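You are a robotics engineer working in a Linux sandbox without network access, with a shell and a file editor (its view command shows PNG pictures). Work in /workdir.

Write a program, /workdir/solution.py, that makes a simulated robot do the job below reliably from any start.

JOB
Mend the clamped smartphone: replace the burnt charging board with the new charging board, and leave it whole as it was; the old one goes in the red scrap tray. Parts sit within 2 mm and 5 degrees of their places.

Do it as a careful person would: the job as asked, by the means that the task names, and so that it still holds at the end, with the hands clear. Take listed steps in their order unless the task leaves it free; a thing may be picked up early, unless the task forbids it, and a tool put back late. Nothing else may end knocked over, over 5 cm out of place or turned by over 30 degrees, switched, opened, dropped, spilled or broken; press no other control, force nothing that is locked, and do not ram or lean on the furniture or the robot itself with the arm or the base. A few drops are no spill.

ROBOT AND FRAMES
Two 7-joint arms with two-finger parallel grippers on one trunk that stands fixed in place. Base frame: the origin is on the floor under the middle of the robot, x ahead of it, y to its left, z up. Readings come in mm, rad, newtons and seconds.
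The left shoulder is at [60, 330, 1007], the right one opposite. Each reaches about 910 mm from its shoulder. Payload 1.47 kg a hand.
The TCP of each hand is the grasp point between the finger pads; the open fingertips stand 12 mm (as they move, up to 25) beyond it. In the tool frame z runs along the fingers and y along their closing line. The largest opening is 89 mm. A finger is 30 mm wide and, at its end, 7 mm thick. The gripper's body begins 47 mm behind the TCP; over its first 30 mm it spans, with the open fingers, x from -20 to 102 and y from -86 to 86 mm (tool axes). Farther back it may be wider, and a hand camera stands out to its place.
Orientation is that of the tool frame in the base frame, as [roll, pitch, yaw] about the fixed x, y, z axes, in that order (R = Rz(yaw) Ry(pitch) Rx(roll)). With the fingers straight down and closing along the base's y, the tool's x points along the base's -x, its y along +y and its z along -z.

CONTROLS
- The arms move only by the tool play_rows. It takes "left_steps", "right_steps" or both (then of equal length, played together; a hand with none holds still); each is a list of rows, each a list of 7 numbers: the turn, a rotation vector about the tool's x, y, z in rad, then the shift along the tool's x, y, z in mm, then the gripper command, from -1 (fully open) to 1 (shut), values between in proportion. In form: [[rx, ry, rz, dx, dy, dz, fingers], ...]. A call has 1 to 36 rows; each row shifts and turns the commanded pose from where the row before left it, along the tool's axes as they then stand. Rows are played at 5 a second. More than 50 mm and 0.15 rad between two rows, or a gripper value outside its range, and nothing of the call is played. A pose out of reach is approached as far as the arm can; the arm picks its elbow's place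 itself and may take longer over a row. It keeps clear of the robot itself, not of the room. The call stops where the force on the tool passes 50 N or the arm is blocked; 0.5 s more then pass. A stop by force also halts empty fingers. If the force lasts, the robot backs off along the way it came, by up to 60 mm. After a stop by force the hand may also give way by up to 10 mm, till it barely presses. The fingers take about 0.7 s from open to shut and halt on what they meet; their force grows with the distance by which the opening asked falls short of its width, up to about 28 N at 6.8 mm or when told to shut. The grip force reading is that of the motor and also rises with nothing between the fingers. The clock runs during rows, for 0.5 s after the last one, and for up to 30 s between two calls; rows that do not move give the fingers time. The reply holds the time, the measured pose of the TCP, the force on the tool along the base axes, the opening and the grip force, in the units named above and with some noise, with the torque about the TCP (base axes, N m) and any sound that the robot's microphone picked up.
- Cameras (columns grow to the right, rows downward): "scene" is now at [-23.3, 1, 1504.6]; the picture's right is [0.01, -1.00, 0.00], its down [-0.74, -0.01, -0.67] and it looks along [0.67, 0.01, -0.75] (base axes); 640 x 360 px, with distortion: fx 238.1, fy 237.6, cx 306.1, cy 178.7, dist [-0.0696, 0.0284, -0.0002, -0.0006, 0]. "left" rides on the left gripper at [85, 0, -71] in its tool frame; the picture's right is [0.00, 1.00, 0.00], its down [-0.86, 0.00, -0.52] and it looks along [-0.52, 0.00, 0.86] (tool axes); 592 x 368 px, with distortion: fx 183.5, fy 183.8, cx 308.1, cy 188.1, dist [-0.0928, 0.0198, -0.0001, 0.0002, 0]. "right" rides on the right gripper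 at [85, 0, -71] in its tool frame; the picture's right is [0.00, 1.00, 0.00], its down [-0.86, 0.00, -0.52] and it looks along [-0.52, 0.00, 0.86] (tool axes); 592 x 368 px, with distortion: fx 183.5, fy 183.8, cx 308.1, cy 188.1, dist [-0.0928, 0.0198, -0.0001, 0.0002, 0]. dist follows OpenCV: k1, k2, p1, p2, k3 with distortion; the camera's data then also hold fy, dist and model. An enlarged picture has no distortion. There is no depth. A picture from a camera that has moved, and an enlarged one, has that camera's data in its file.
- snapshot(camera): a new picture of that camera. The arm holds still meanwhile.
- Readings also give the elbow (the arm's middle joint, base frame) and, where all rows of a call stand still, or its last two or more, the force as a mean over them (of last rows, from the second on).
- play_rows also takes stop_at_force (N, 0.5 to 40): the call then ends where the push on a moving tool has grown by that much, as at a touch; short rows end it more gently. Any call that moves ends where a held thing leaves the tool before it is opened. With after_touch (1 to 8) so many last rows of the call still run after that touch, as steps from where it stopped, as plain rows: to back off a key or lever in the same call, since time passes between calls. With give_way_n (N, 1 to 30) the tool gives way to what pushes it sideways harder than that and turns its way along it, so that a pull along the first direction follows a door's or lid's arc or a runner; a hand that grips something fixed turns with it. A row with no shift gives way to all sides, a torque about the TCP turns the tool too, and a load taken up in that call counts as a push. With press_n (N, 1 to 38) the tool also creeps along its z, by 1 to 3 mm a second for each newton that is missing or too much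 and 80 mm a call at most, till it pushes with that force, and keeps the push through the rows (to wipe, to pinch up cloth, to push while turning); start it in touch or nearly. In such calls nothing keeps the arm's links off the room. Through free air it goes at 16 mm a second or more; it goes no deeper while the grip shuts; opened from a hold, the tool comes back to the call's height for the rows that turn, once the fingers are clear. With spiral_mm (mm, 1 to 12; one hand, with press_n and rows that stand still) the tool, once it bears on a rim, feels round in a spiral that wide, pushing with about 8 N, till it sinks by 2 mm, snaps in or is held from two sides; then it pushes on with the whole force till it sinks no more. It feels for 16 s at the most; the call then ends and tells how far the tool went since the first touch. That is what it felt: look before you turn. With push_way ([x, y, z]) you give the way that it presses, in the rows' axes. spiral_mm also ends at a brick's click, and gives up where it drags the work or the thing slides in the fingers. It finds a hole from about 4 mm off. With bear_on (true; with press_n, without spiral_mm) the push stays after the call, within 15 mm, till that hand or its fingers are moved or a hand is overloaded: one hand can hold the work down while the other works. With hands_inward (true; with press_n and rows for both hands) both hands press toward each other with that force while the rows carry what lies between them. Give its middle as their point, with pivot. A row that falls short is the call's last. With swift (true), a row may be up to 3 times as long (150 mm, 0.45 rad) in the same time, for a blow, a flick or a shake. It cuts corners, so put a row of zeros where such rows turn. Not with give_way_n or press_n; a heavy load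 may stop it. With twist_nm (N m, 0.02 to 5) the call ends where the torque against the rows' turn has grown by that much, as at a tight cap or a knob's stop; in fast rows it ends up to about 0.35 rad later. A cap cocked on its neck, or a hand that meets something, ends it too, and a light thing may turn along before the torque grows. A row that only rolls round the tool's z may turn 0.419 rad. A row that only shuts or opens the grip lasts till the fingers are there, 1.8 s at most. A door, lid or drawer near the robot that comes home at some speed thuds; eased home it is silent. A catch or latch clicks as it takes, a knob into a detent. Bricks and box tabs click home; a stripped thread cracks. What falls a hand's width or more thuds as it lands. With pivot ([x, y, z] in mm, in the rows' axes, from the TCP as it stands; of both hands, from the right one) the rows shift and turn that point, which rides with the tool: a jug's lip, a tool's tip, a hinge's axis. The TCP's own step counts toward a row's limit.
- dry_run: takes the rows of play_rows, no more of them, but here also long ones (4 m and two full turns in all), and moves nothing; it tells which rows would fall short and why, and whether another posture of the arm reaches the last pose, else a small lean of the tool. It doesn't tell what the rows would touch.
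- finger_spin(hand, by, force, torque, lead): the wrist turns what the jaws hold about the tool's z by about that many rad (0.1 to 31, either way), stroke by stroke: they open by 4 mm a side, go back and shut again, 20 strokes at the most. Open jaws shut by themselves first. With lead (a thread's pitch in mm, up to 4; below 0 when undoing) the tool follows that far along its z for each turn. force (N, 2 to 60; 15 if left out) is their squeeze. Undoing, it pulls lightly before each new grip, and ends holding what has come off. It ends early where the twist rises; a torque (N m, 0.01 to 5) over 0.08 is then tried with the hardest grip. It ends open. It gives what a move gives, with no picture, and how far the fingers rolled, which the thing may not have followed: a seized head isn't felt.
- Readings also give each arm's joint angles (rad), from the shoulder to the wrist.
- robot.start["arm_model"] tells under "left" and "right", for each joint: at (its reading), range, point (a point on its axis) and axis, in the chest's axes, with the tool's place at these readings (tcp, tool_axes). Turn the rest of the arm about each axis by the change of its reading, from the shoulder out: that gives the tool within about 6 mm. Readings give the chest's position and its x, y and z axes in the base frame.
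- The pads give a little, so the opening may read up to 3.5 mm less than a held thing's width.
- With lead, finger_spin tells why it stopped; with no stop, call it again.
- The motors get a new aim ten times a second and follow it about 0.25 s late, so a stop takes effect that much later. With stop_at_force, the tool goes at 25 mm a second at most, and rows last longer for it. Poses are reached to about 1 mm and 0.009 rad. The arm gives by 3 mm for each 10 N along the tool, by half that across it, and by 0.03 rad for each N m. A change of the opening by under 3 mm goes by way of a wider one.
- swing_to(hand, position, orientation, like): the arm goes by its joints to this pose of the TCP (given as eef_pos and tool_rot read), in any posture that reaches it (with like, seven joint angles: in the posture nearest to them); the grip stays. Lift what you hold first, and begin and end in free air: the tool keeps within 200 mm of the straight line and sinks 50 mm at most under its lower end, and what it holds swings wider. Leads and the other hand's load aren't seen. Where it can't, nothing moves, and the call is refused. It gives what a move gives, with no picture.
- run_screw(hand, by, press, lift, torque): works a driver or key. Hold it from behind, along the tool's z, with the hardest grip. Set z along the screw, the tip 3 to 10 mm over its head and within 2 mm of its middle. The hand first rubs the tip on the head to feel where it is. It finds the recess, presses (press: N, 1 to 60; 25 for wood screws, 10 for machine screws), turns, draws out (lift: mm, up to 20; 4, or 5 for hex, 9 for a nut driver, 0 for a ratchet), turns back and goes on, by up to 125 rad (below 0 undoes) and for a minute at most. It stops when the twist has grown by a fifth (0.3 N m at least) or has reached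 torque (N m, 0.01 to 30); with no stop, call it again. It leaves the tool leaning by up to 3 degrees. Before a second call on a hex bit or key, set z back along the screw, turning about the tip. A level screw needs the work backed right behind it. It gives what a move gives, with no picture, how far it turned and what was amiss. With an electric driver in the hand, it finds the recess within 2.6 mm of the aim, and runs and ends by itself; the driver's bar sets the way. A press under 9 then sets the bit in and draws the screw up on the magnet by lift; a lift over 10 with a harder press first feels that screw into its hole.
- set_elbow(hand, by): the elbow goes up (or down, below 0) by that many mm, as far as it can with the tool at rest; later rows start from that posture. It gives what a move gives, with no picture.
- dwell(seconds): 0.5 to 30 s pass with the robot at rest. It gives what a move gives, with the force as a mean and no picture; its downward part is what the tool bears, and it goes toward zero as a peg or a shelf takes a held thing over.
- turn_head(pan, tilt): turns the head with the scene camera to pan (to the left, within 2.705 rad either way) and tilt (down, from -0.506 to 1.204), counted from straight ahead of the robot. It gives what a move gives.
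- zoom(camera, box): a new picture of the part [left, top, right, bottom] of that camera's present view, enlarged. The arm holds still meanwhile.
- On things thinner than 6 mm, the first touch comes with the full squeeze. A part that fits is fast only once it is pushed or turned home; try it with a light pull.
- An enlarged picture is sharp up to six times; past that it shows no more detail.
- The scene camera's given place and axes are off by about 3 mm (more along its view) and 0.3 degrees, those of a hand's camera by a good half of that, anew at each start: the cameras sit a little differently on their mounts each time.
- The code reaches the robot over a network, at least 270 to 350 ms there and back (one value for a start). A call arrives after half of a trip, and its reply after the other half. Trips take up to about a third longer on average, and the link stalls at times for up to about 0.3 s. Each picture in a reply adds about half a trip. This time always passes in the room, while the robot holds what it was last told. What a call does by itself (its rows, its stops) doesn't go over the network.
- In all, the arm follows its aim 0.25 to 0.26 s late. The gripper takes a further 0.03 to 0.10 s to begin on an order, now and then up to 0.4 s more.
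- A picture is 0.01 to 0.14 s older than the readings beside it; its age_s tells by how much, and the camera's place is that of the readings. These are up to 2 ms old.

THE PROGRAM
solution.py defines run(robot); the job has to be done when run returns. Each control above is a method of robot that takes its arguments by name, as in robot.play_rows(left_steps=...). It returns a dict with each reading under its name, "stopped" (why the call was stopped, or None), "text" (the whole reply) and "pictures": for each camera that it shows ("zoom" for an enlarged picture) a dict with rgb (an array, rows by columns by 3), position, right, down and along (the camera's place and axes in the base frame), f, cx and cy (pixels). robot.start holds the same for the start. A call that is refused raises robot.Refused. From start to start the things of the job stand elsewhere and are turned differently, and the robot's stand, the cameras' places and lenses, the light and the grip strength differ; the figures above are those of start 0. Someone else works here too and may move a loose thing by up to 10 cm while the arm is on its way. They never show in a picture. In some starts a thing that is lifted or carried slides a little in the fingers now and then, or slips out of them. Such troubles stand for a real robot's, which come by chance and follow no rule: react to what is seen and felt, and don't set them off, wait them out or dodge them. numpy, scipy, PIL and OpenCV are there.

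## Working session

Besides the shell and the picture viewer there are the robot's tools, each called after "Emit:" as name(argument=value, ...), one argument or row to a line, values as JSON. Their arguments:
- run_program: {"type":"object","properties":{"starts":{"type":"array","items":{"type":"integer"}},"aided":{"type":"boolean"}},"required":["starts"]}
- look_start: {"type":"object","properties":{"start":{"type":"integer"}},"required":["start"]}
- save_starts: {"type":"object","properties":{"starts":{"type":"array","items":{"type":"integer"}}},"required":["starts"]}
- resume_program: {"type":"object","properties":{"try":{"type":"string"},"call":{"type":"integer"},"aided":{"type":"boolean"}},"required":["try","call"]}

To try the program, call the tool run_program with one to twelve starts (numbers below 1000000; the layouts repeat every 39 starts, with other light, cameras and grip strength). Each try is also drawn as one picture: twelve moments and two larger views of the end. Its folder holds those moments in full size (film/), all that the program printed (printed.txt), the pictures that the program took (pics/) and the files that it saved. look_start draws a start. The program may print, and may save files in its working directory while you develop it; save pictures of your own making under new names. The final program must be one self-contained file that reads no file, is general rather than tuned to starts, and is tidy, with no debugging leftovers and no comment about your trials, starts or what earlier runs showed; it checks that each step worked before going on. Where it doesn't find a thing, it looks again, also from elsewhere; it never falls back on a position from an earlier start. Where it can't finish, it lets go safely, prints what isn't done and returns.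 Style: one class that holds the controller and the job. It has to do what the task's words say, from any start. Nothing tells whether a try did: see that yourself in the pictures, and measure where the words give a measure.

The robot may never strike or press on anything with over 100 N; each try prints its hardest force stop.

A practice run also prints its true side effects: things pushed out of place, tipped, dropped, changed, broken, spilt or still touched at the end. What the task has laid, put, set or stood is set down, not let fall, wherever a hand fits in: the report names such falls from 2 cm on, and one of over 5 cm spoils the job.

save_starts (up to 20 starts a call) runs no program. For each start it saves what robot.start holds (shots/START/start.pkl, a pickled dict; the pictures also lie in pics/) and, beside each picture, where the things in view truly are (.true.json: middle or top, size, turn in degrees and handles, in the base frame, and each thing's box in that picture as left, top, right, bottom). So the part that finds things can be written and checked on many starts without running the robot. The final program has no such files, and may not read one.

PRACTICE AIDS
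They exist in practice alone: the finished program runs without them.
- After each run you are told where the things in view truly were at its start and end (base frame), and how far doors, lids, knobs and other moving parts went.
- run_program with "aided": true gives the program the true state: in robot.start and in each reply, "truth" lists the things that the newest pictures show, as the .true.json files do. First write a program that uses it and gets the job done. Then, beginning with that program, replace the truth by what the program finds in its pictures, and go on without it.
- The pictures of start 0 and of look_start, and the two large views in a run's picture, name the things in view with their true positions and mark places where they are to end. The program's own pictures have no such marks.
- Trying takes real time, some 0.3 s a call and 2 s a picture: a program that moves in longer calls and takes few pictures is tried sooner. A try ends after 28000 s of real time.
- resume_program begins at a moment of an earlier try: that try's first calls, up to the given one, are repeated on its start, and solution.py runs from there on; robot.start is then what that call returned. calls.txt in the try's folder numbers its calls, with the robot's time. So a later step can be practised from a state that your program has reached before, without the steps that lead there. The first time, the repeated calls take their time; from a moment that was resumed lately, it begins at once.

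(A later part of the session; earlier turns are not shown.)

View /workdir/m.png

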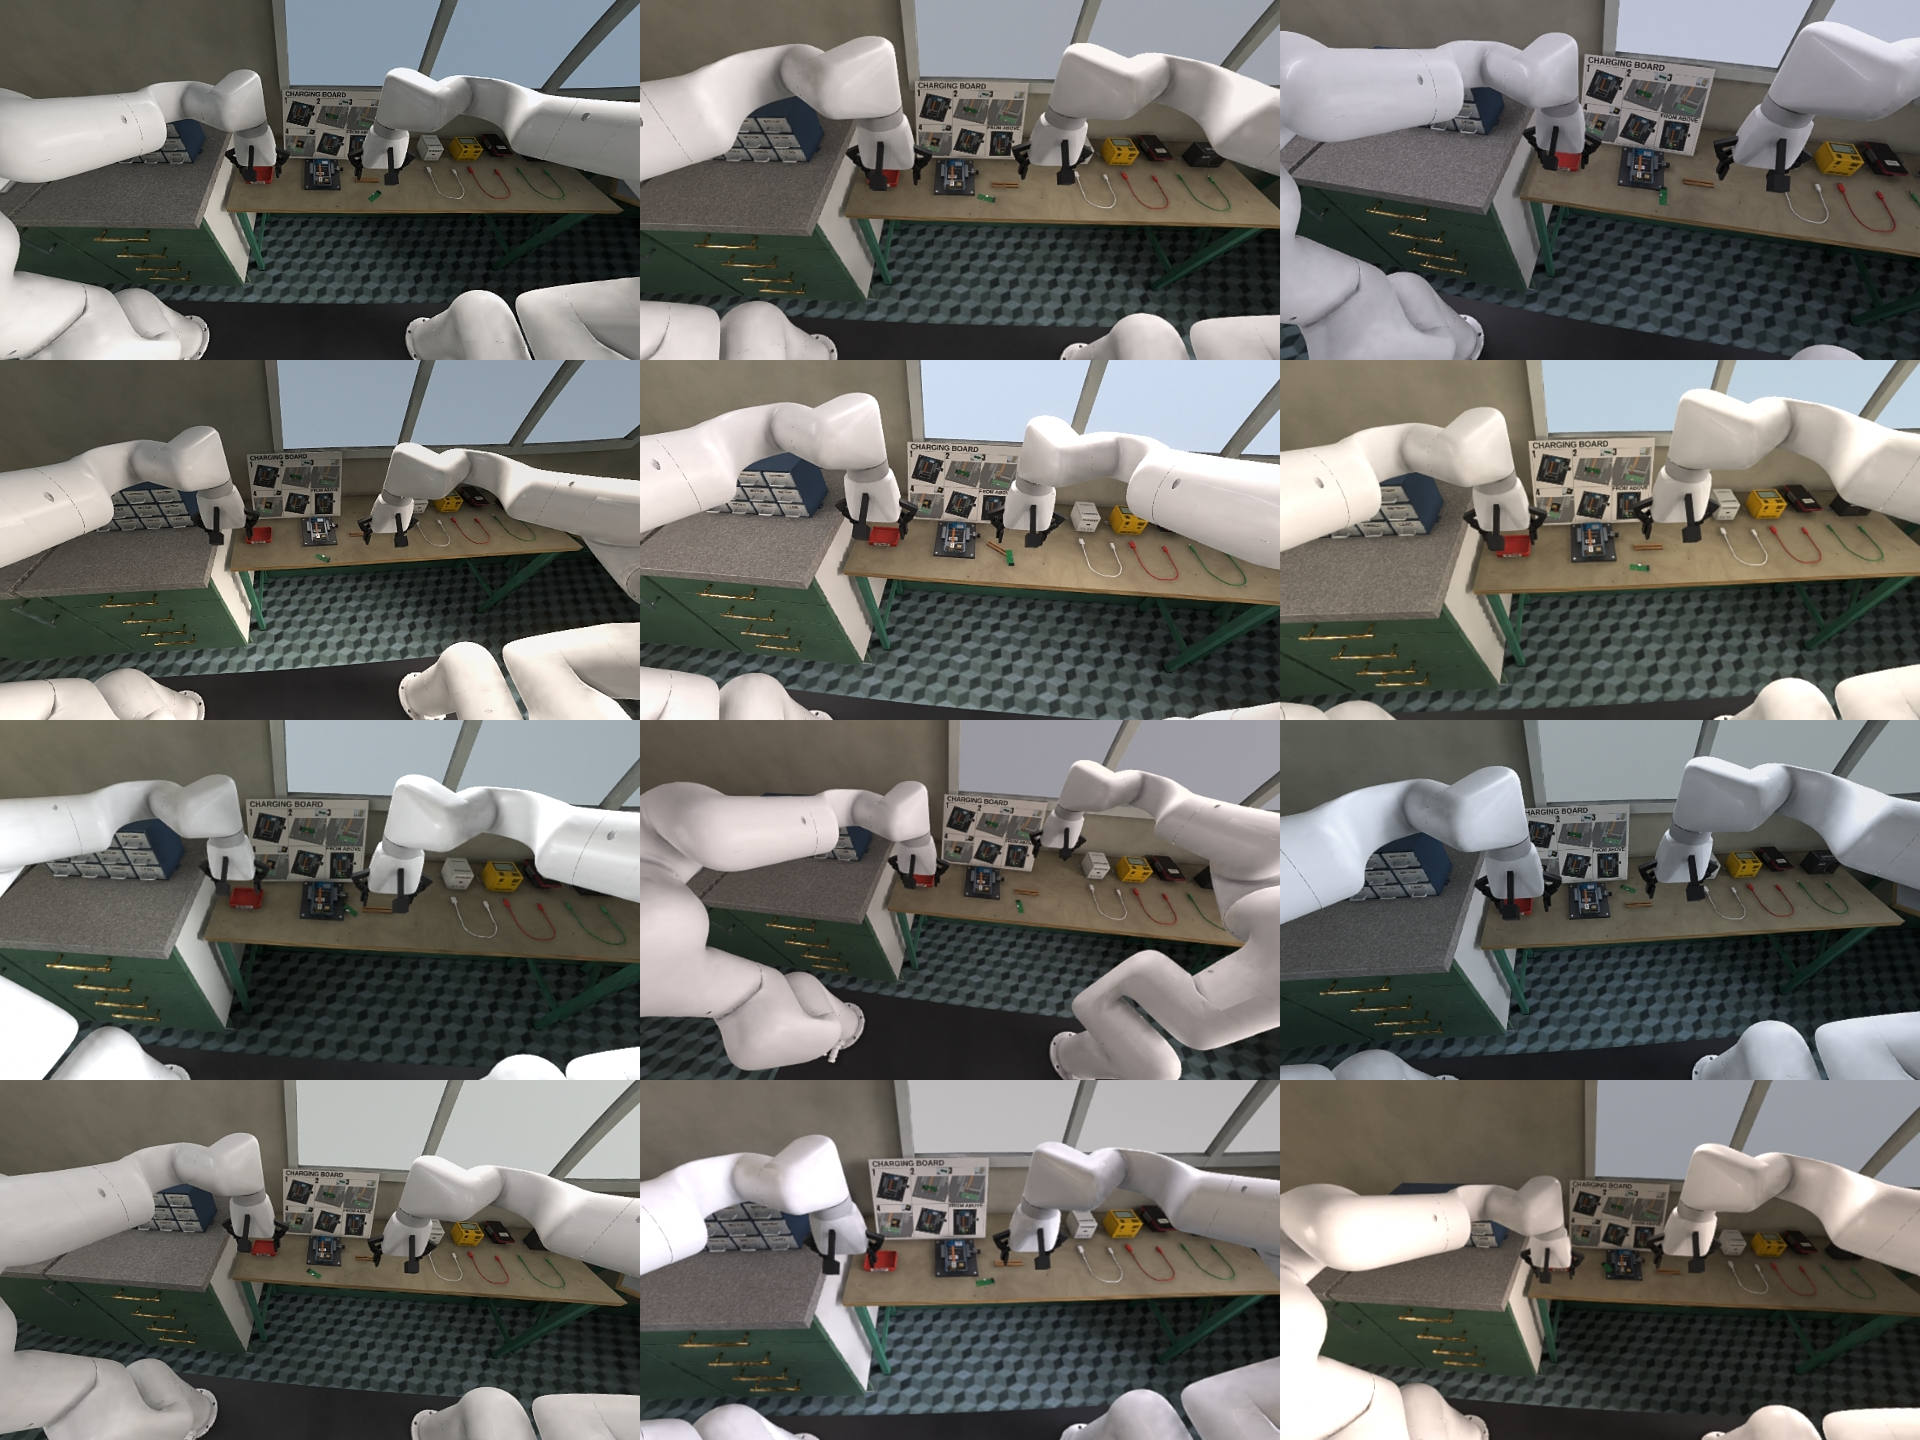

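```bash
cd /workdir; mkdir -p dev; cat > dev/base.py <<'EOF'
import numpy as np, cv2, pickle, json
from scipy.spatial.transform import Rotation as Rot

def down(yaw=0.0):
    """fingers down; yaw 0: closing along base y, camera toward robot"""
    return Rot.from_euler('z',yaw).as_matrix() @ np.diag([-1.0,1.0,-1.0])

class B:
    def __init__(s, robot):
        s.r=robot; s.last=robot.start; s.grip={'left':-1.0,'right':-1.0}; s.n=0
    def pose(s,h):
        return np.array(s.last[h+'_eef_pos'],float), Rot.from_euler('xyz',s.last[h+'_tool_rot']).as_matrix()
    def rows(s,h,p,R,step=40,rstep=0.12,grip=None):
        p0,R0=s.pose(h)
        if grip is not None: s.grip[h]=grip
        rv=Rot.from_matrix(R0.T@R).as_rotvec()
        n=int(max(1,np.ceil(np.linalg.norm(p-p0)/step),np.ceil(np.linalg.norm(rv)/rstep)))
        out=[];Rc=R0
        for i in range(n):
            out.append([*(rv/n),*(Rc.T@(p-p0)/n),s.grip[h]])
            Rc=Rc@Rot.from_rotvec(rv/n).as_matrix()
        return [[float(x) for x in r] for r in out]
    def move(s,h,p,R=None,step=40,rstep=0.12,grip=None,**kw):
        if R is None: R=s.pose(h)[1]
        rows=s.rows(h,np.array(p,float),R,step,rstep,grip)
        for i in range(0,len(rows),36):
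            s.last=s.r.play_rows(**{h+'_steps':rows[i:i+36]},**kw)
            if s.last['stopped']: break
        print('move',h,np.round(p,1),'->',s.last[h+'_eef_pos'],s.last[h+'_tool_rot'],s.last[h+'_ft_force'],s.last[h+'_finger_gap'],s.last['stopped'])
        return s.last
    def save(s,name,pic):
        cv2.imwrite(name+'.png',pic['rgb'][:,:,::-1])
        pickle.dump(pic,open(name+'.pkl','wb'))
    def zoom(s,cam,box,name):
        z=s.r.zoom(camera=cam,box=[int(round(b)) for b in box])
        s.save(name,z['pictures']['zoom']); return z
    def snap(s,cam,name):
        z=s.r.snapshot(camera=cam)
        s.save(name,z['pictures'][cam]); return z
def proj(pic,P):
    P=np.atleast_2d(P)-pic['position']
    x=P@pic['right']/(P@pic['along']); y=P@pic['down']/(P@pic['along'])
    if 'dist' in pic and pic['dist'] is not None:
        k1,k2,p1,p2,k3=pic['dist']; r2=x*x+y*y; k=1+k1*r2+k2*r2**2+k3*r2**3
        x,y=x*k+2*p1*x*y+p2*(r2+2*x*x), y*k+p1*(r2+2*y*y)+2*p2*x*y
    return np.c_[pic['cx']+pic['f']*x,pic['cy']+pic.get('fy',pic['f'])*y]
EOF
cat dev/base.py > solution.py; cat >> solution.py <<'EOF'
def run(robot):
    b=B(robot)
    b.move('left',[400,300,1050],down())
    b.move('right',[400,-300,1050],down())
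    z=b.zoom('scene',[275,85,385,165],'card')
    print(z['text']); print({k:v for k,v in z['pictures']['zoom'].items() if k!='rgb'}, z['pictures']['zoom']['rgb'].shape)
    b.zoom('scene',[295,150,355,200],'phone_s')
    r=b.move('right',[640,-60,860],down())
    print(r['text'],r.keys(),r['pictures'].keys())
    z=b.snap('right','r1'); pic=z['pictures']['right']
    u=proj(pic,[630,-60,763])[0]
    z=b.zoom('right',[u[0]-70,u[1]-50,u[0]+70,u[1]+50],'r1z')
    print({k:v for k,v in z['pictures']['zoom'].items() if k!='rgb'}, z['pictures']['zoom']['rgb'].shape)
    R=down()@Rot.from_euler('y',0.54).as_matrix()
    b.move('right',[700,-60,830],R)
    z=b.snap('right','r2'); pic=z['pictures']['right']
    u=proj(pic,[630,-60,763])[0]
    b.zoom('right',[u[0]-70,u[1]-50,u[0]+70,u[1]+50],'r2z')
    b.move('right',[600,-60,950],down())
    R=down()@Rot.from_euler('y',-0.6).as_matrix()
    b.move('right',[660,-60,950],R)
    z=b.snap('right','r3'); pic=z['pictures']['right']
EOF
```

```text
(no output)
```

Emit:
run_program(
  starts=[0],
  aided=true,
)

```text
start 0: the program ran to its end; ended at 16 s after 13 calls; force stops 0; side effects: none; picture: runs/002_start0/film.png
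truly, at the start (base frame, mm): new charging board middle [566.0, -270.0, 743.0], turned 131.0 degrees; steel flex clip middle [632.0, -51.0, 764.0], turned -90.0 degrees; black ringer module middle [629.0, -79.0, 764.0], turned -90.0 degrees; burnt charging board middle [620.0, -60.0, 763.0], turned -90.0 degrees; scrap top [670.0, 210.0, 744.0], turned -90.0 degrees; red scrap tray middle [670.0, 210.0, 750.0], turned -90.0 degrees; board rest middle [650.0, -250.0, 744.0], turned -90.0 degrees; battery drawer middle [689.0, 492.0, 1017.0], slid to -0.0 (shut 0.0, open 115.0); sim tray drawer middle [689.0, 492.0, 955.0], slid to 0.0 (shut 0.0, open 115.0)
truly, at the end (base frame, mm): new charging board middle [566.0, -270.0, 743.0], turned 131.0 degrees; steel flex clip middle [632.0, -51.0, 764.0], turned -90.0 degrees; black ringer module middle [629.0, -79.0, 764.0], turned -90.0 degrees; burnt charging board middle [620.0, -60.0, 763.0], turned -90.0 degrees; scrap top [670.0, 210.0, 744.0], turned -90.0 degrees; phone leaflet middle [856.0, -100.0, 882.0], turned -92.0 degrees; board rest middle [650.0, -250.0, 744.0], turned -90.0 degrees; red scrap tray middle [670.0, 210.0, 750.0], turned -90.0 degrees; battery drawer middle [689.0, 492.0, 1017.0], slid to -0.0 (shut 0.0, open 115.0); sim tray drawer middle [689.0, 492.0, 955.0], slid to 0.0 (shut 0.0, open 115.0); lens drawer middle [689.0, 492.0, 893.0], slid to 0.0 (shut 0.0, open 115.0); sub board drawer middle [689.0, 592.0, 1017.0], slid to 0.0 (shut 0.0, open 115.0); motor drawer middle [689.0, 592.0, 955.0], slid to -0.0 (shut 0.0, open 115.0); shield drawer middle [689.0, 592.0, 893.0], slid to -0.0 (shut 0.0, open 115.0)
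truly, parts that move: battery drawer slides from 0 (shut) to 115 (open) mm: -0 at the start, -0 to -0 on the way, -0 at the end; sim tray drawer slides from 0 (shut) to 115 (open) mm: 0 at the start, 0 to 0 on the way, 0 at the end; lens drawer slides from 0 (shut) to 115 (open) mm: 0 at the start, 0 to 0 on the way, 0 at the end; motor drawer slides from 0 (shut) to 115 (open) mm: -0 at the start, -0 to -0 on the way, -0 at the end; shield drawer slides from 0 (shut) to 115 (open) mm: -0 at the start, -0 to -0 on the way, -0 at the end; sub board drawer slides from 0 (shut) to 115 (open) mm: 0 at the start, 0 to 0 on the way, 0 at the end
move left [ 400  300 1050] -> [399.6, 300.3, 1049.3] [-3.14, 0.002, 3.14] [-0.2, 0.3, 0.2] 89.1 None
move right [ 400 -300 1050] -> [400.5, -299.8, 1050.3] [3.138, 0.002, 3.141] [0.1, 0.1, 1.1] 88.9 None
4.38 times; it has an f, cx and cy of its own
{'position': array([-2.3300e+01,  1.0000e+00,  1.5046e+03]), 'right': array([ 0.0124, -0.9999,  0.    ]), 'down': array([-0.745 , -0.0092, -0.667 ]), 'along': array([ 0.6669,  0.0083, -0.7451]), 'f': 1043.7, 'cx': 212.8, 'cy': 418.5, 'age_s': 0.021} (358, 640, 3)
move right [640 -60 860] -> [639.2, -60.4, 857.2] [-3.14, -0.002, -3.141] [-0.5, 0.3, 0.0] 88.9 None
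clock: 7.4
left_eef_pos: [400.0, 300.0, 1049.6]
left_tool_rot: [-3.141, 0.0, 3.141]
left_ft_force: [0.5, -0.6, 0.6]
left_torque: [-0.01, -0.03, 0.0]
left_finger_gap: 89.1
left_grip_force: 0.1
left_joint angles: [0.565, -0.513, -0.375, 2.248, -0.183, 1.381, -2.871]
left_elbow: [-10.2, 397.4, 1286.8]
right_eef_pos: [639.2, -60.4, 857.2]
right_tool_rot: [-3.14, -0.002, -3.141]
right_ft_force: [-0.5, 0.3, 0.0]
right_torque: [-0.03, 0.01, 0.0]
right_finger_gap: 88.9
right_grip_force: 0.0
right_joint angles: [2.978, -0.915, -2.204, 1.349, -0.74, 1.243, -2.327]
right_elbow: [317.1, -326.4, 1160.4]
right joints allow a turn about the tool's z of: [5.411, -0.873]
chest position: [0.1, 0.2, 1006.9]
chest axes: [[1.0, 0.0002, 0.0], [-0.0002, 1.0, 0.0], [0.0, 0.0, 1.0]]
head pan, tilt: [0.012, 0.841] dict_keys(['stopped', 'text', 'clock', 'left_eef_pos', 'left_tool_rot', 'left_ft_force', 'left_torque', 'left_finger_gap', 'left_grip_force', 'left_joint angles', 'left_elbow', 'right_eef_pos', 'right_tool_rot', 'right_ft_force', 'right_torque', 'right_finger_gap', 'right_grip_force', 'right_joint angles', 'right_elbow', "right joints allow a turn about the tool's z of", 'chest position', 'chest axes', 'head pan, tilt', 'truth', 'pictures']) dict_keys([])
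{'position': array([554.5, -61.3, 928.9]), 'right': array([-0.0034,  1.    , -0.0012]), 'down': array([0.8563, 0.0035, 0.5164]), 'along': array([ 5.164e-01,  7.000e-04, -8.563e-01]), 'f': 669.3, 'cx': 292.4, 'cy': 266.1, 'age_s': 0.045} (373, 592, 3)
move right [700 -60 830] -> [656.7, -60.2, 849.9] [-3.141, -0.17, -3.141] [-0.9, 1.1, 0.3] 88.9 None
move right [600 -60 950] -> [600.4, -60.5, 950.4] [-3.14, 0.002, 3.14] [0.4, -0.2, -0.4] 88.9 None
move right [660 -60 950] -> [659.5, -60.6, 949.2] [3.14, 0.597, 3.14] [0.3, -0.5, 0.2] 88.9 None
```

Emit:
save_starts(
  starts=[20,21,22,23,24,25,26,27,28,29,30,31,32,33,34,35,36,37,38,39],
)

```text
shots/20: start.pkl, pics/000_scene.true.json, pics/000_right.true.json, pics/000_left.true.json
shots/21: start.pkl, pics/000_scene.true.json, pics/000_right.true.json, pics/000_left.true.json
shots/22: start.pkl, pics/000_scene.true.json, pics/000_right.true.json, pics/000_left.true.json
shots/23: start.pkl, pics/000_scene.true.json, pics/000_right.true.json, pics/000_left.true.json
shots/24: start.pkl, pics/000_scene.true.json, pics/000_right.true.json, pics/000_left.true.json
shots/25: start.pkl, pics/000_scene.true.json, pics/000_right.true.json, pics/000_left.true.json
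shots/26: start.pkl, pics/000_scene.true.json, pics/000_right.true.json, pics/000_left.true.json
shots/27: start.pkl, pics/000_scene.true.json, pics/000_right.true.json, pics/000_left.true.json
shots/28: start.pkl, pics/000_scene.true.json, pics/000_right.true.json, pics/000_left.true.json
shots/29: start.pkl, pics/000_scene.true.json, pics/000_right.true.json, pics/000_left.true.json
shots/30: start.pkl, pics/000_scene.true.json, pics/000_right.true.json, pics/000_left.true.json
shots/31: start.pkl, pics/000_scene.true.json, pics/000_right.true.json, pics/000_left.true.json
shots/32: start.pkl, pics/000_scene.true.json, pics/000_right.true.json, pics/000_left.true.json
shots/33: start.pkl, pics/000_scene.true.json, pics/000_right.true.json, pics/000_left.true.json
shots/34: start.pkl, pics/000_scene.true.json, pics/000_right.true.json, pics/000_left.true.json
shots/35: start.pkl, pics/000_scene.true.json, pics/000_right.true.json, pics/000_left.true.json
shots/36: start.pkl, pics/000_scene.true.json, pics/000_right.true.json, pics/000_left.true.json
shots/37: start.pkl, pics/000_scene.true.json, pics/000_right.true.json, pics/000_left.true.json
shots/38: start.pkl, pics/000_scene.true.json, pics/000_right.true.json, pics/000_left.true.json
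shots/39: start.pkl, pics/000_scene.true.json, pics/000_right.true.json, pics/000_left.true.json
```

```bash
cd /workdir; ls runs/002_start0 runs/002_start0/*/; cat runs/002_start0/calls.txt
```

```text
runs/002_start0:
calls.txt
card.pkl
card.png
film
film.png
phone_s.pkl
phone_s.png
pics
printed.txt
r1.pkl
r1.png
r1z.pkl
r1z.png
r2.pkl
r2.png
r2z.pkl
r2z.png
r3.pkl
r3.png
solution.py

runs/002_start0/film/:
00_0s.png
01_0s.png
02_8s.png
03_8s.png
04_8s.png
05_8s.png
06_14s.png
07_14s.png
08_14s.png
09_14s.png
10_16s.png
11_16s.png

runs/002_start0/pics/:
000_left.json
000_left.png
000_right.json
000_right.png
000_scene.json
000_scene.png
003_zoom.json
003_zoom.png
004_zoom.json
004_zoom.png
007_right.json
007_right.png
008_zoom.json
008_zoom.png
010_right.json
010_right.png
011_zoom.json
011_zoom.png
015_right.json
015_right.png
1 1.8 s play_rows
2 3.2 s play_rows
3 3.6 s zoom
4 4.1 s zoom
5 7.4 s play_rows
6 7.7 s snapshot
7 8.3 s zoom
8 10.6 s play_rows
9 11.0 s snapshot
10 11.5 s zoom
11 13.9 s play_rows
12 15.8 s play_rows
13 16.2 s snapshot
```

View /workdir/runs/002_start0/film.png

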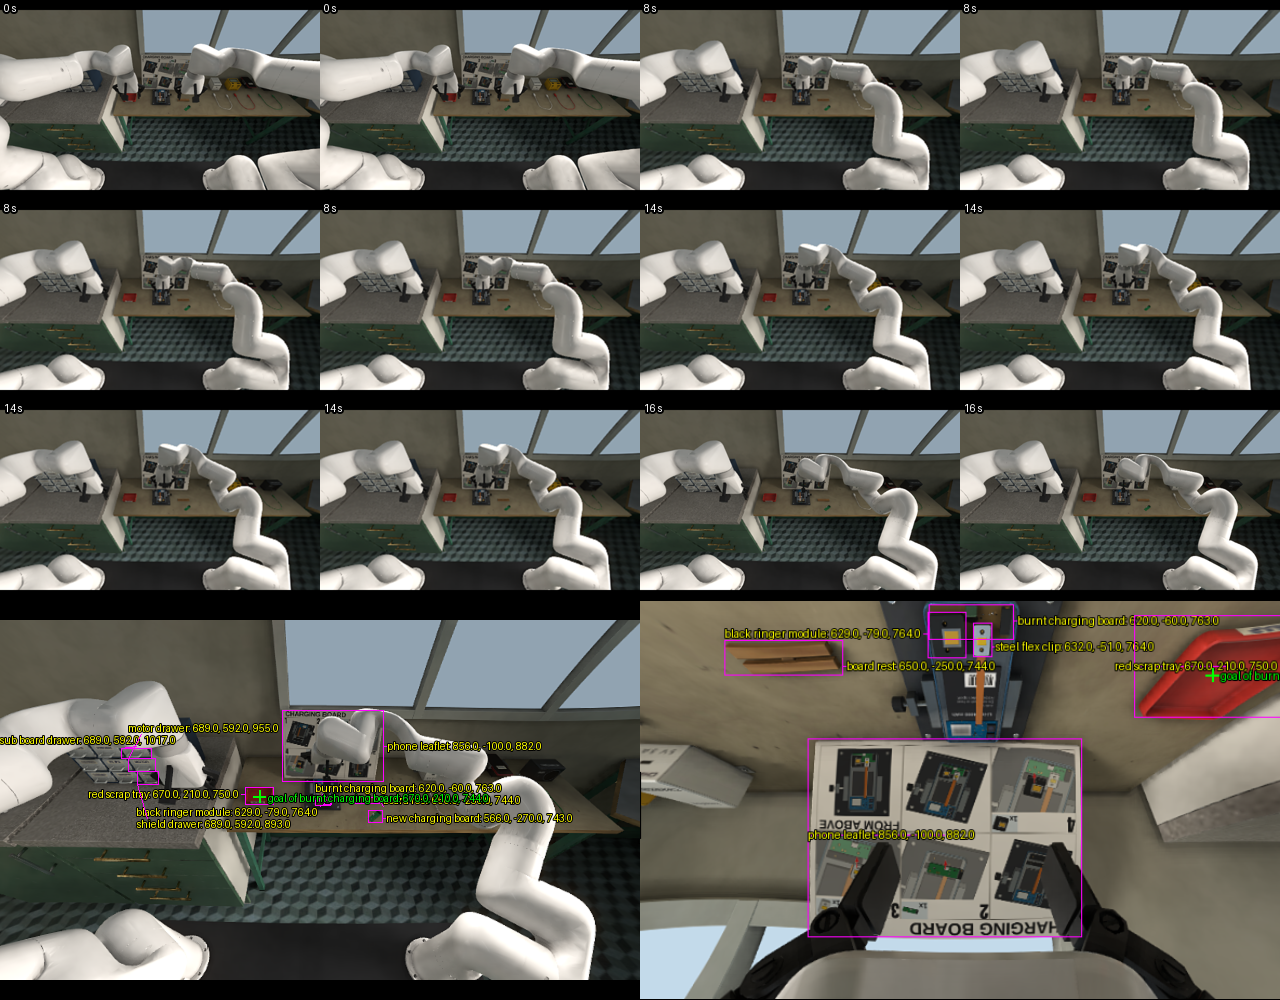

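```bash
cd /workdir; cat > dev/up.py <<'EOF'
import sys,cv2,numpy as np
# usage: up.py scale cols files...
sc=float(sys.argv[1]); cols=int(sys.argv[2])
ims=[cv2.resize(cv2.imread(f),None,fx=sc,fy=sc,interpolation=cv2.INTER_CUBIC if sc>=1 else cv2.INTER_AREA) for f in sys.argv[3:]]
h=max(i.shape[0] for i in ims); w=max(i.shape[1] for i in ims)
rows=(len(ims)+cols-1)//cols
W=np.zeros((h*rows,w*cols,3),np.uint8)
for k,(i,f) in enumerate(zip(ims,sys.argv[3:])):
    cv2.putText(i,'/'.join(f.split('/')[-2:])[:-4],(3,12),0,0.45,(0,255,255),1)
    W[(k//cols)*h:(k//cols)*h+i.shape[0],(k%cols)*w:(k%cols)*w+i.shape[1]]=i
cv2.imwrite('/workdir/m.png',W)
EOF
python3 dev/up.py 1.5 2 runs/002_start0/{card,phone_s,r1z,r2z}.png
```

```text
(no output)
```

View /workdir/m.png

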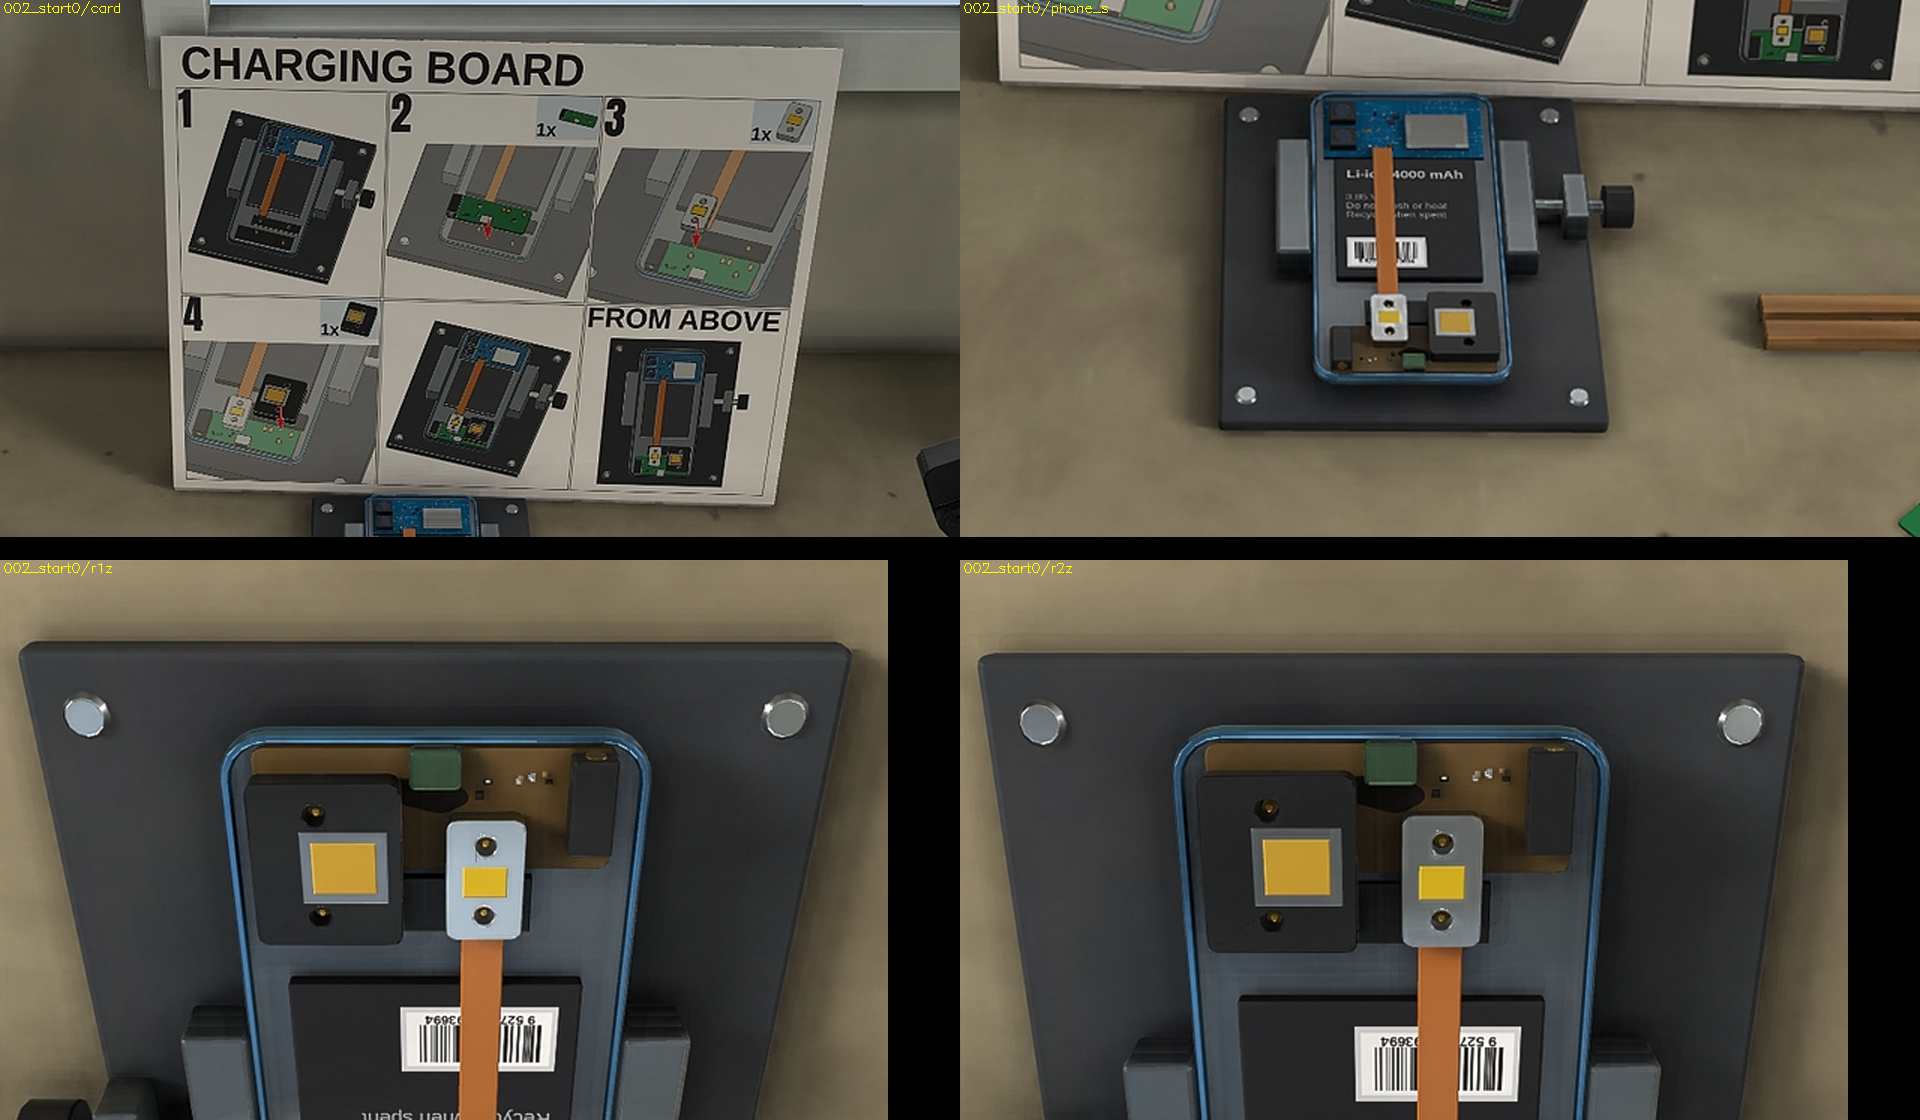

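```bash
cd /workdir; python3 -c "
import json,pickle
for s in range(40):
    d=pickle.load(open(f'shots/{s}/start.pkl','rb'))
    T={}
    for c in ['scene','left','right']:
        for t in json.load(open(f'shots/{s}/pics/000_{c}.true.json'))['things']:
            T[t['name']]=t
    b=T['burnt charging board'];n=T.get('new charging board');r=T.get('board rest');sc=T.get('scrap')
    import numpy as np
    o=np.array(b['centre'])*[1,1,0]
    print(s,b['centre'],b['yaw'],'| new',n and (np.array(n['centre'])-o,n['yaw'],n['tilt'],n['foot_top_z']),'| rest',r and (np.array(r['centre'])-o,r['yaw'],r['tilt']),'| scrap',sc and (np.array(sc['top'])-o,sc['yaw']), T.get('phone leaflet',{}).get('centre'))
"
python3 -c "
from PIL import Image
import pickle,sys,numpy as np,json,cv2
sys.path.insert(0,'dev')
from base import proj
W=np.zeros((5*300,8*240,3),np.uint8)
for s in range(40):
    d=pickle.load(open(f'shots/{s}/start.pkl','rb'))
    T={}
    for c in ['scene','left','right']:
        for t in json.load(open(f'shots/{s}/pics/000_{c}.true.json'))['things']:
            T[t['name']]=t
    p=d['pictures']['right']
    u=proj(p,T['new charging board']['centre'])[0].astype(int)
    im=cv2.copyMakeBorder(p['rgb'],100,100,100,100,0)
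    c=im[u[1]+100-37:u[1]+100+38,u[0]+100-30:u[0]+130]
    c=cv2.resize(c,(240,300),interpolation=cv2.INTER_CUBIC)
    cv2.putText(c,str(s),(3,15),0,0.6,(255,255,0),2)
    W[(s//8)*300:(s//8+1)*300,(s%8)*240:(s%8+1)*240]=c
Image.fromarray(W).save('m.png')
"
```

```text
0 [620.0, -60.0, 763.0] -90.0 | new (array([ -54., -210.,  743.]), 131.0, 0, [740.0, 746.0]) | rest (array([  30., -190.,  744.]), -90.0, 0) | scrap (array([ 50., 270., 744.]), -90.0) None
1 [620.0, -10.0, 763.0] -90.0 | new (array([ -34., -116.,  743.]), 72.0, 0, [740.0, 746.0]) | rest (array([  30., -190.,  744.]), -90.0, 0) | scrap (array([ 50., 270., 744.]), -90.0) None
2 [620.0, -60.0, 763.0] -90.0 | new (array([-47., -74., 748.]), 179.0, 9, [740.0, 756.0]) | rest (array([  30., -190.,  744.]), -90.0, 0) | scrap (array([ 50., 270., 744.]), -90.0) None
3 [670.0, -110.0, 763.0] -90.0 | new (array([-93.,  -1., 743.]), 59.0, 0, [740.0, 746.0]) | rest (array([  30., -190.,  744.]), -90.0, 0) | scrap (array([ 50., 270., 744.]), -90.0) None
4 [670.0, 40.0, 763.0] -90.0 | new (array([ -15., -199.,  750.]), 7.0, 13, [740.0, 761.0]) | rest (array([  28., -164.,  744.]), -127.0, 0) | scrap (array([ 50., 270., 744.]), -90.0) None
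5 [620.0, -60.0, 763.0] -90.0 | new (array([ -55., -146.,  743.]), 81.0, 0, [740.0, 746.0]) | rest (array([  30., -190.,  744.]), -90.0, 0) | scrap (array([ 50., 270., 744.]), -90.0) None
6 [620.0, -10.0, 763.0] -90.0 | new (array([ 23., -96., 748.]), -129.0, 9, [740.0, 756.0]) | rest (array([  30., -190.,  744.]), -90.0, 0) | scrap (array([ 50., 270., 744.]), -90.0) [853.0, 56.0, 882.0]
7 [620.0, -60.0, 763.0] -90.0 | new (array([ -48., -156.,  743.]), -170.0, 0, [740.0, 746.0]) | rest (array([  30., -190.,  744.]), -90.0, 0) | scrap (array([ 50., 270., 744.]), -90.0) [863.0, -74.0, 882.0]
8 [620.0, -60.0, 763.0] -90.0 | new (array([ 120., -165.,  743.]), -123.0, 0, [740.0, 746.0]) | rest (array([  30., -190.,  744.]), -90.0, 0) | scrap (array([ 50., 270., 744.]), -90.0) None
9 [670.0, -10.0, 763.0] -90.0 | new (array([-74.,  39., 743.]), -123.0, 0, [740.0, 746.0]) | rest (array([  30., -190.,  744.]), -90.0, 0) | scrap (array([ 50., 270., 744.]), -90.0) None
10 [620.0, -60.0, 763.0] -90.0 | new (array([-50., -95., 743.]), 100.0, 0, [740.0, 746.0]) | rest (array([  30., -190.,  744.]), -90.0, 0) | scrap (array([ 50., 270., 744.]), -90.0) None
11 [670.0, -110.0, 763.0] -90.0 | new (array([ 36.,  74., 752.]), -152.0, 20, [740.0, 764.0]) | rest (array([  30., -190.,  744.]), -90.0, 0) | scrap (array([ 50., 270., 744.]), -90.0) None
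12 [620.0, -60.0, 763.0] -90.0 | new (array([ -57., -152.,  743.]), 34.0, 0, [740.0, 746.0]) | rest (array([  30., -190.,  744.]), -90.0, 0) | scrap (array([ 50., 270., 744.]), -90.0) None
13 [670.0, -110.0, 763.0] -90.0 | new (array([-64., -65., 743.]), -92.0, 0, [740.0, 746.0]) | rest (array([  30., -190.,  744.]), -90.0, 0) | scrap (array([ 50., 270., 744.]), -90.0) None
14 [620.0, -110.0, 763.0] -90.0 | new (array([ 101., -168.,  743.]), 70.0, 0, [740.0, 746.0]) | rest (array([  30., -190.,  744.]), -90.0, 0) | scrap (array([ 50., 270., 744.]), -90.0) None
15 [670.0, -160.0, 763.0] -90.0 | new (array([ 30.,  92., 748.]), 38.0, 10, [740.0, 756.0]) | rest (array([  30., -190.,  744.]), -90.0, 0) | scrap (array([ 50., 270., 744.]), -90.0) None
16 [620.0, -60.0, 763.0] -90.0 | new (array([-77., -53., 743.]), 82.0, 0, [740.0, 746.0]) | rest (array([  30., -190.,  744.]), -90.0, 0) | scrap (array([ 50., 270., 744.]), -90.0) None
17 [620.0, -60.0, 763.0] -90.0 | new (array([ 113., -277.,  743.]), 151.0, 0, [740.0, 746.0]) | rest (array([  30., -190.,  744.]), -90.0, 0) | scrap (array([ 50., 270., 744.]), -90.0) None
18 [670.0, -10.0, 763.0] -90.0 | new (array([-35., 132., 743.]), 78.0, 0, [740.0, 746.0]) | rest (array([  30., -190.,  744.]), -90.0, 0) | scrap (array([ 50., 270., 744.]), -90.0) None
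19 [620.0, -110.0, 763.0] -90.0 | new (array([  61., -156.,  749.]), -173.0, 10, [740.0, 758.0]) | rest (array([  44., -206.,  744.]), -81.0, 0) | scrap (array([ 50., 270., 744.]), -90.0) None
20 [620.0, -60.0, 763.0] -90.0 | new (array([  98., -235.,  743.]), -19.0, 0, [740.0, 746.0]) | rest (array([  30., -190.,  744.]), -90.0, 0) | scrap (array([ 50., 270., 744.]), -90.0) None
21 [620.0, -60.0, 763.0] -90.0 | new (array([ 105., -127.,  743.]), -160.0, 0, [740.0, 746.0]) | rest (array([  30., -190.,  744.]), -90.0, 0) | scrap (array([ 50., 270., 744.]), -90.0) None
22 [620.0, -160.0, 763.0] -90.0 | new (array([ -33., -137.,  743.]), 117.0, 0, [740.0, 746.0]) | rest (array([  30., -190.,  744.]), -90.0, 0) | scrap (array([ 50., 270., 744.]), -90.0) None
23 [620.0, -10.0, 763.0] -90.0 | new (array([  91., -124.,  743.]), -3.0, 0, [740.0, 746.0]) | rest (array([  30., -190.,  744.]), -90.0, 0) | scrap (array([ 50., 270., 744.]), -90.0) [856.0, -5.0, 882.0]
24 [620.0, -60.0, 763.0] -90.0 | new (array([  90., -194.,  751.]), 176.0, 0, [748.0, 754.0]) | rest (array([ 106., -239.,  744.]), -92.0, 0) | scrap (array([ 50., 270., 744.]), -90.0) None
25 [620.0, -10.0, 763.0] -90.0 | new (array([ 13., 138., 743.]), -149.0, 0, [740.0, 746.0]) | rest (array([  30., -190.,  744.]), -90.0, 0) | scrap (array([ 50., 270., 744.]), -90.0) [860.0, -22.0, 882.0]
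26 [620.0, -10.0, 763.0] -90.0 | new (array([ -43., -139.,  743.]), -162.0, 0, [740.0, 746.0]) | rest (array([  30., -190.,  744.]), -90.0, 0) | scrap (array([ 50., 270., 744.]), -90.0) None
27 [620.0, -60.0, 763.0] -90.0 | new (array([ -53., -186.,  743.]), -20.0, 0, [740.0, 746.0]) | rest (array([  30., -190.,  744.]), -90.0, 0) | scrap (array([ 50., 270., 744.]), -90.0) [856.0, -67.0, 882.0]
28 [620.0, -110.0, 763.0] -90.0 | new (array([-10., 139., 743.]), -105.0, 0, [740.0, 746.0]) | rest (array([  30., -190.,  744.]), -90.0, 0) | scrap (array([ 50., 270., 744.]), -90.0) None
29 [670.0, -10.0, 763.0] -90.0 | new (array([-13., -85., 749.]), 129.0, 11, [740.0, 759.0]) | rest (array([  30., -190.,  744.]), -90.0, 0) | scrap (array([ 50., 270., 744.]), -90.0) None
30 [670.0, -110.0, 763.0] -90.0 | new (array([-77., -31., 743.]), 119.0, 0, [740.0, 746.0]) | rest (array([  30., -190.,  744.]), -90.0, 0) | scrap (array([ 50., 270., 744.]), -90.0) None
31 [620.0, -10.0, 763.0] -90.0 | new (array([  68., -304.,  743.]), -122.0, 0, [740.0, 746.0]) | rest (array([  30., -190.,  744.]), -90.0, 0) | scrap (array([ 50., 270., 744.]), -90.0) None
32 [620.0, -110.0, 763.0] -90.0 | new (array([  54., -299.,  743.]), 152.0, 0, [740.0, 746.0]) | rest (array([  30., -190.,  744.]), -90.0, 0) | scrap (array([ 50., 270., 744.]), -90.0) None
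33 [620.0, -60.0, 763.0] -90.0 | new (array([ -60., -178.,  743.]), -38.0, 0, [740.0, 746.0]) | rest (array([  30., -190.,  744.]), -90.0, 0) | scrap (array([ 50., 270., 744.]), -90.0) None
34 [670.0, -60.0, 763.0] -90.0 | new (array([-68., -95., 743.]), 120.0, 0, [740.0, 746.0]) | rest (array([  30., -190.,  744.]), -90.0, 0) | scrap (array([ 50., 270., 744.]), -90.0) None
35 [620.0, -110.0, 763.0] -90.0 | new (array([ -49., -113.,  743.]), -172.0, 0, [740.0, 746.0]) | rest (array([  30., -190.,  744.]), -90.0, 0) | scrap (array([ 50., 270., 744.]), -90.0) None
36 [620.0, -110.0, 763.0] -90.0 | new (array([  98., -139.,  743.]), 45.0, 0, [740.0, 746.0]) | rest (array([  30., -190.,  744.]), -90.0, 0) | scrap (array([ 50., 270., 744.]), -90.0) [855.0, -106.0, 882.0]
37 [670.0, -110.0, 763.0] -90.0 | new (array([-48.,  75., 748.]), -40.0, 8, [740.0, 756.0]) | rest (array([  30., -190.,  744.]), -90.0, 0) | scrap (array([ 50., 270., 744.]), -90.0) [917.0, -99.0, 882.0]
38 [620.0, -60.0, 763.0] -90.0 | new (array([ 117., -149.,  743.]), -100.0, 0, [740.0, 746.0]) | rest (array([  30., -190.,  744.]), -90.0, 0) | scrap (array([ 50., 270., 744.]), -90.0) None
39 [620.0, -60.0, 763.0] -90.0 | new (array([ -54., -210.,  743.]), 131.0, 0, [740.0, 746.0]) | rest (array([  30., -190.,  744.]), -90.0, 0) | scrap (array([ 50., 270., 744.]), -90.0) None
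```

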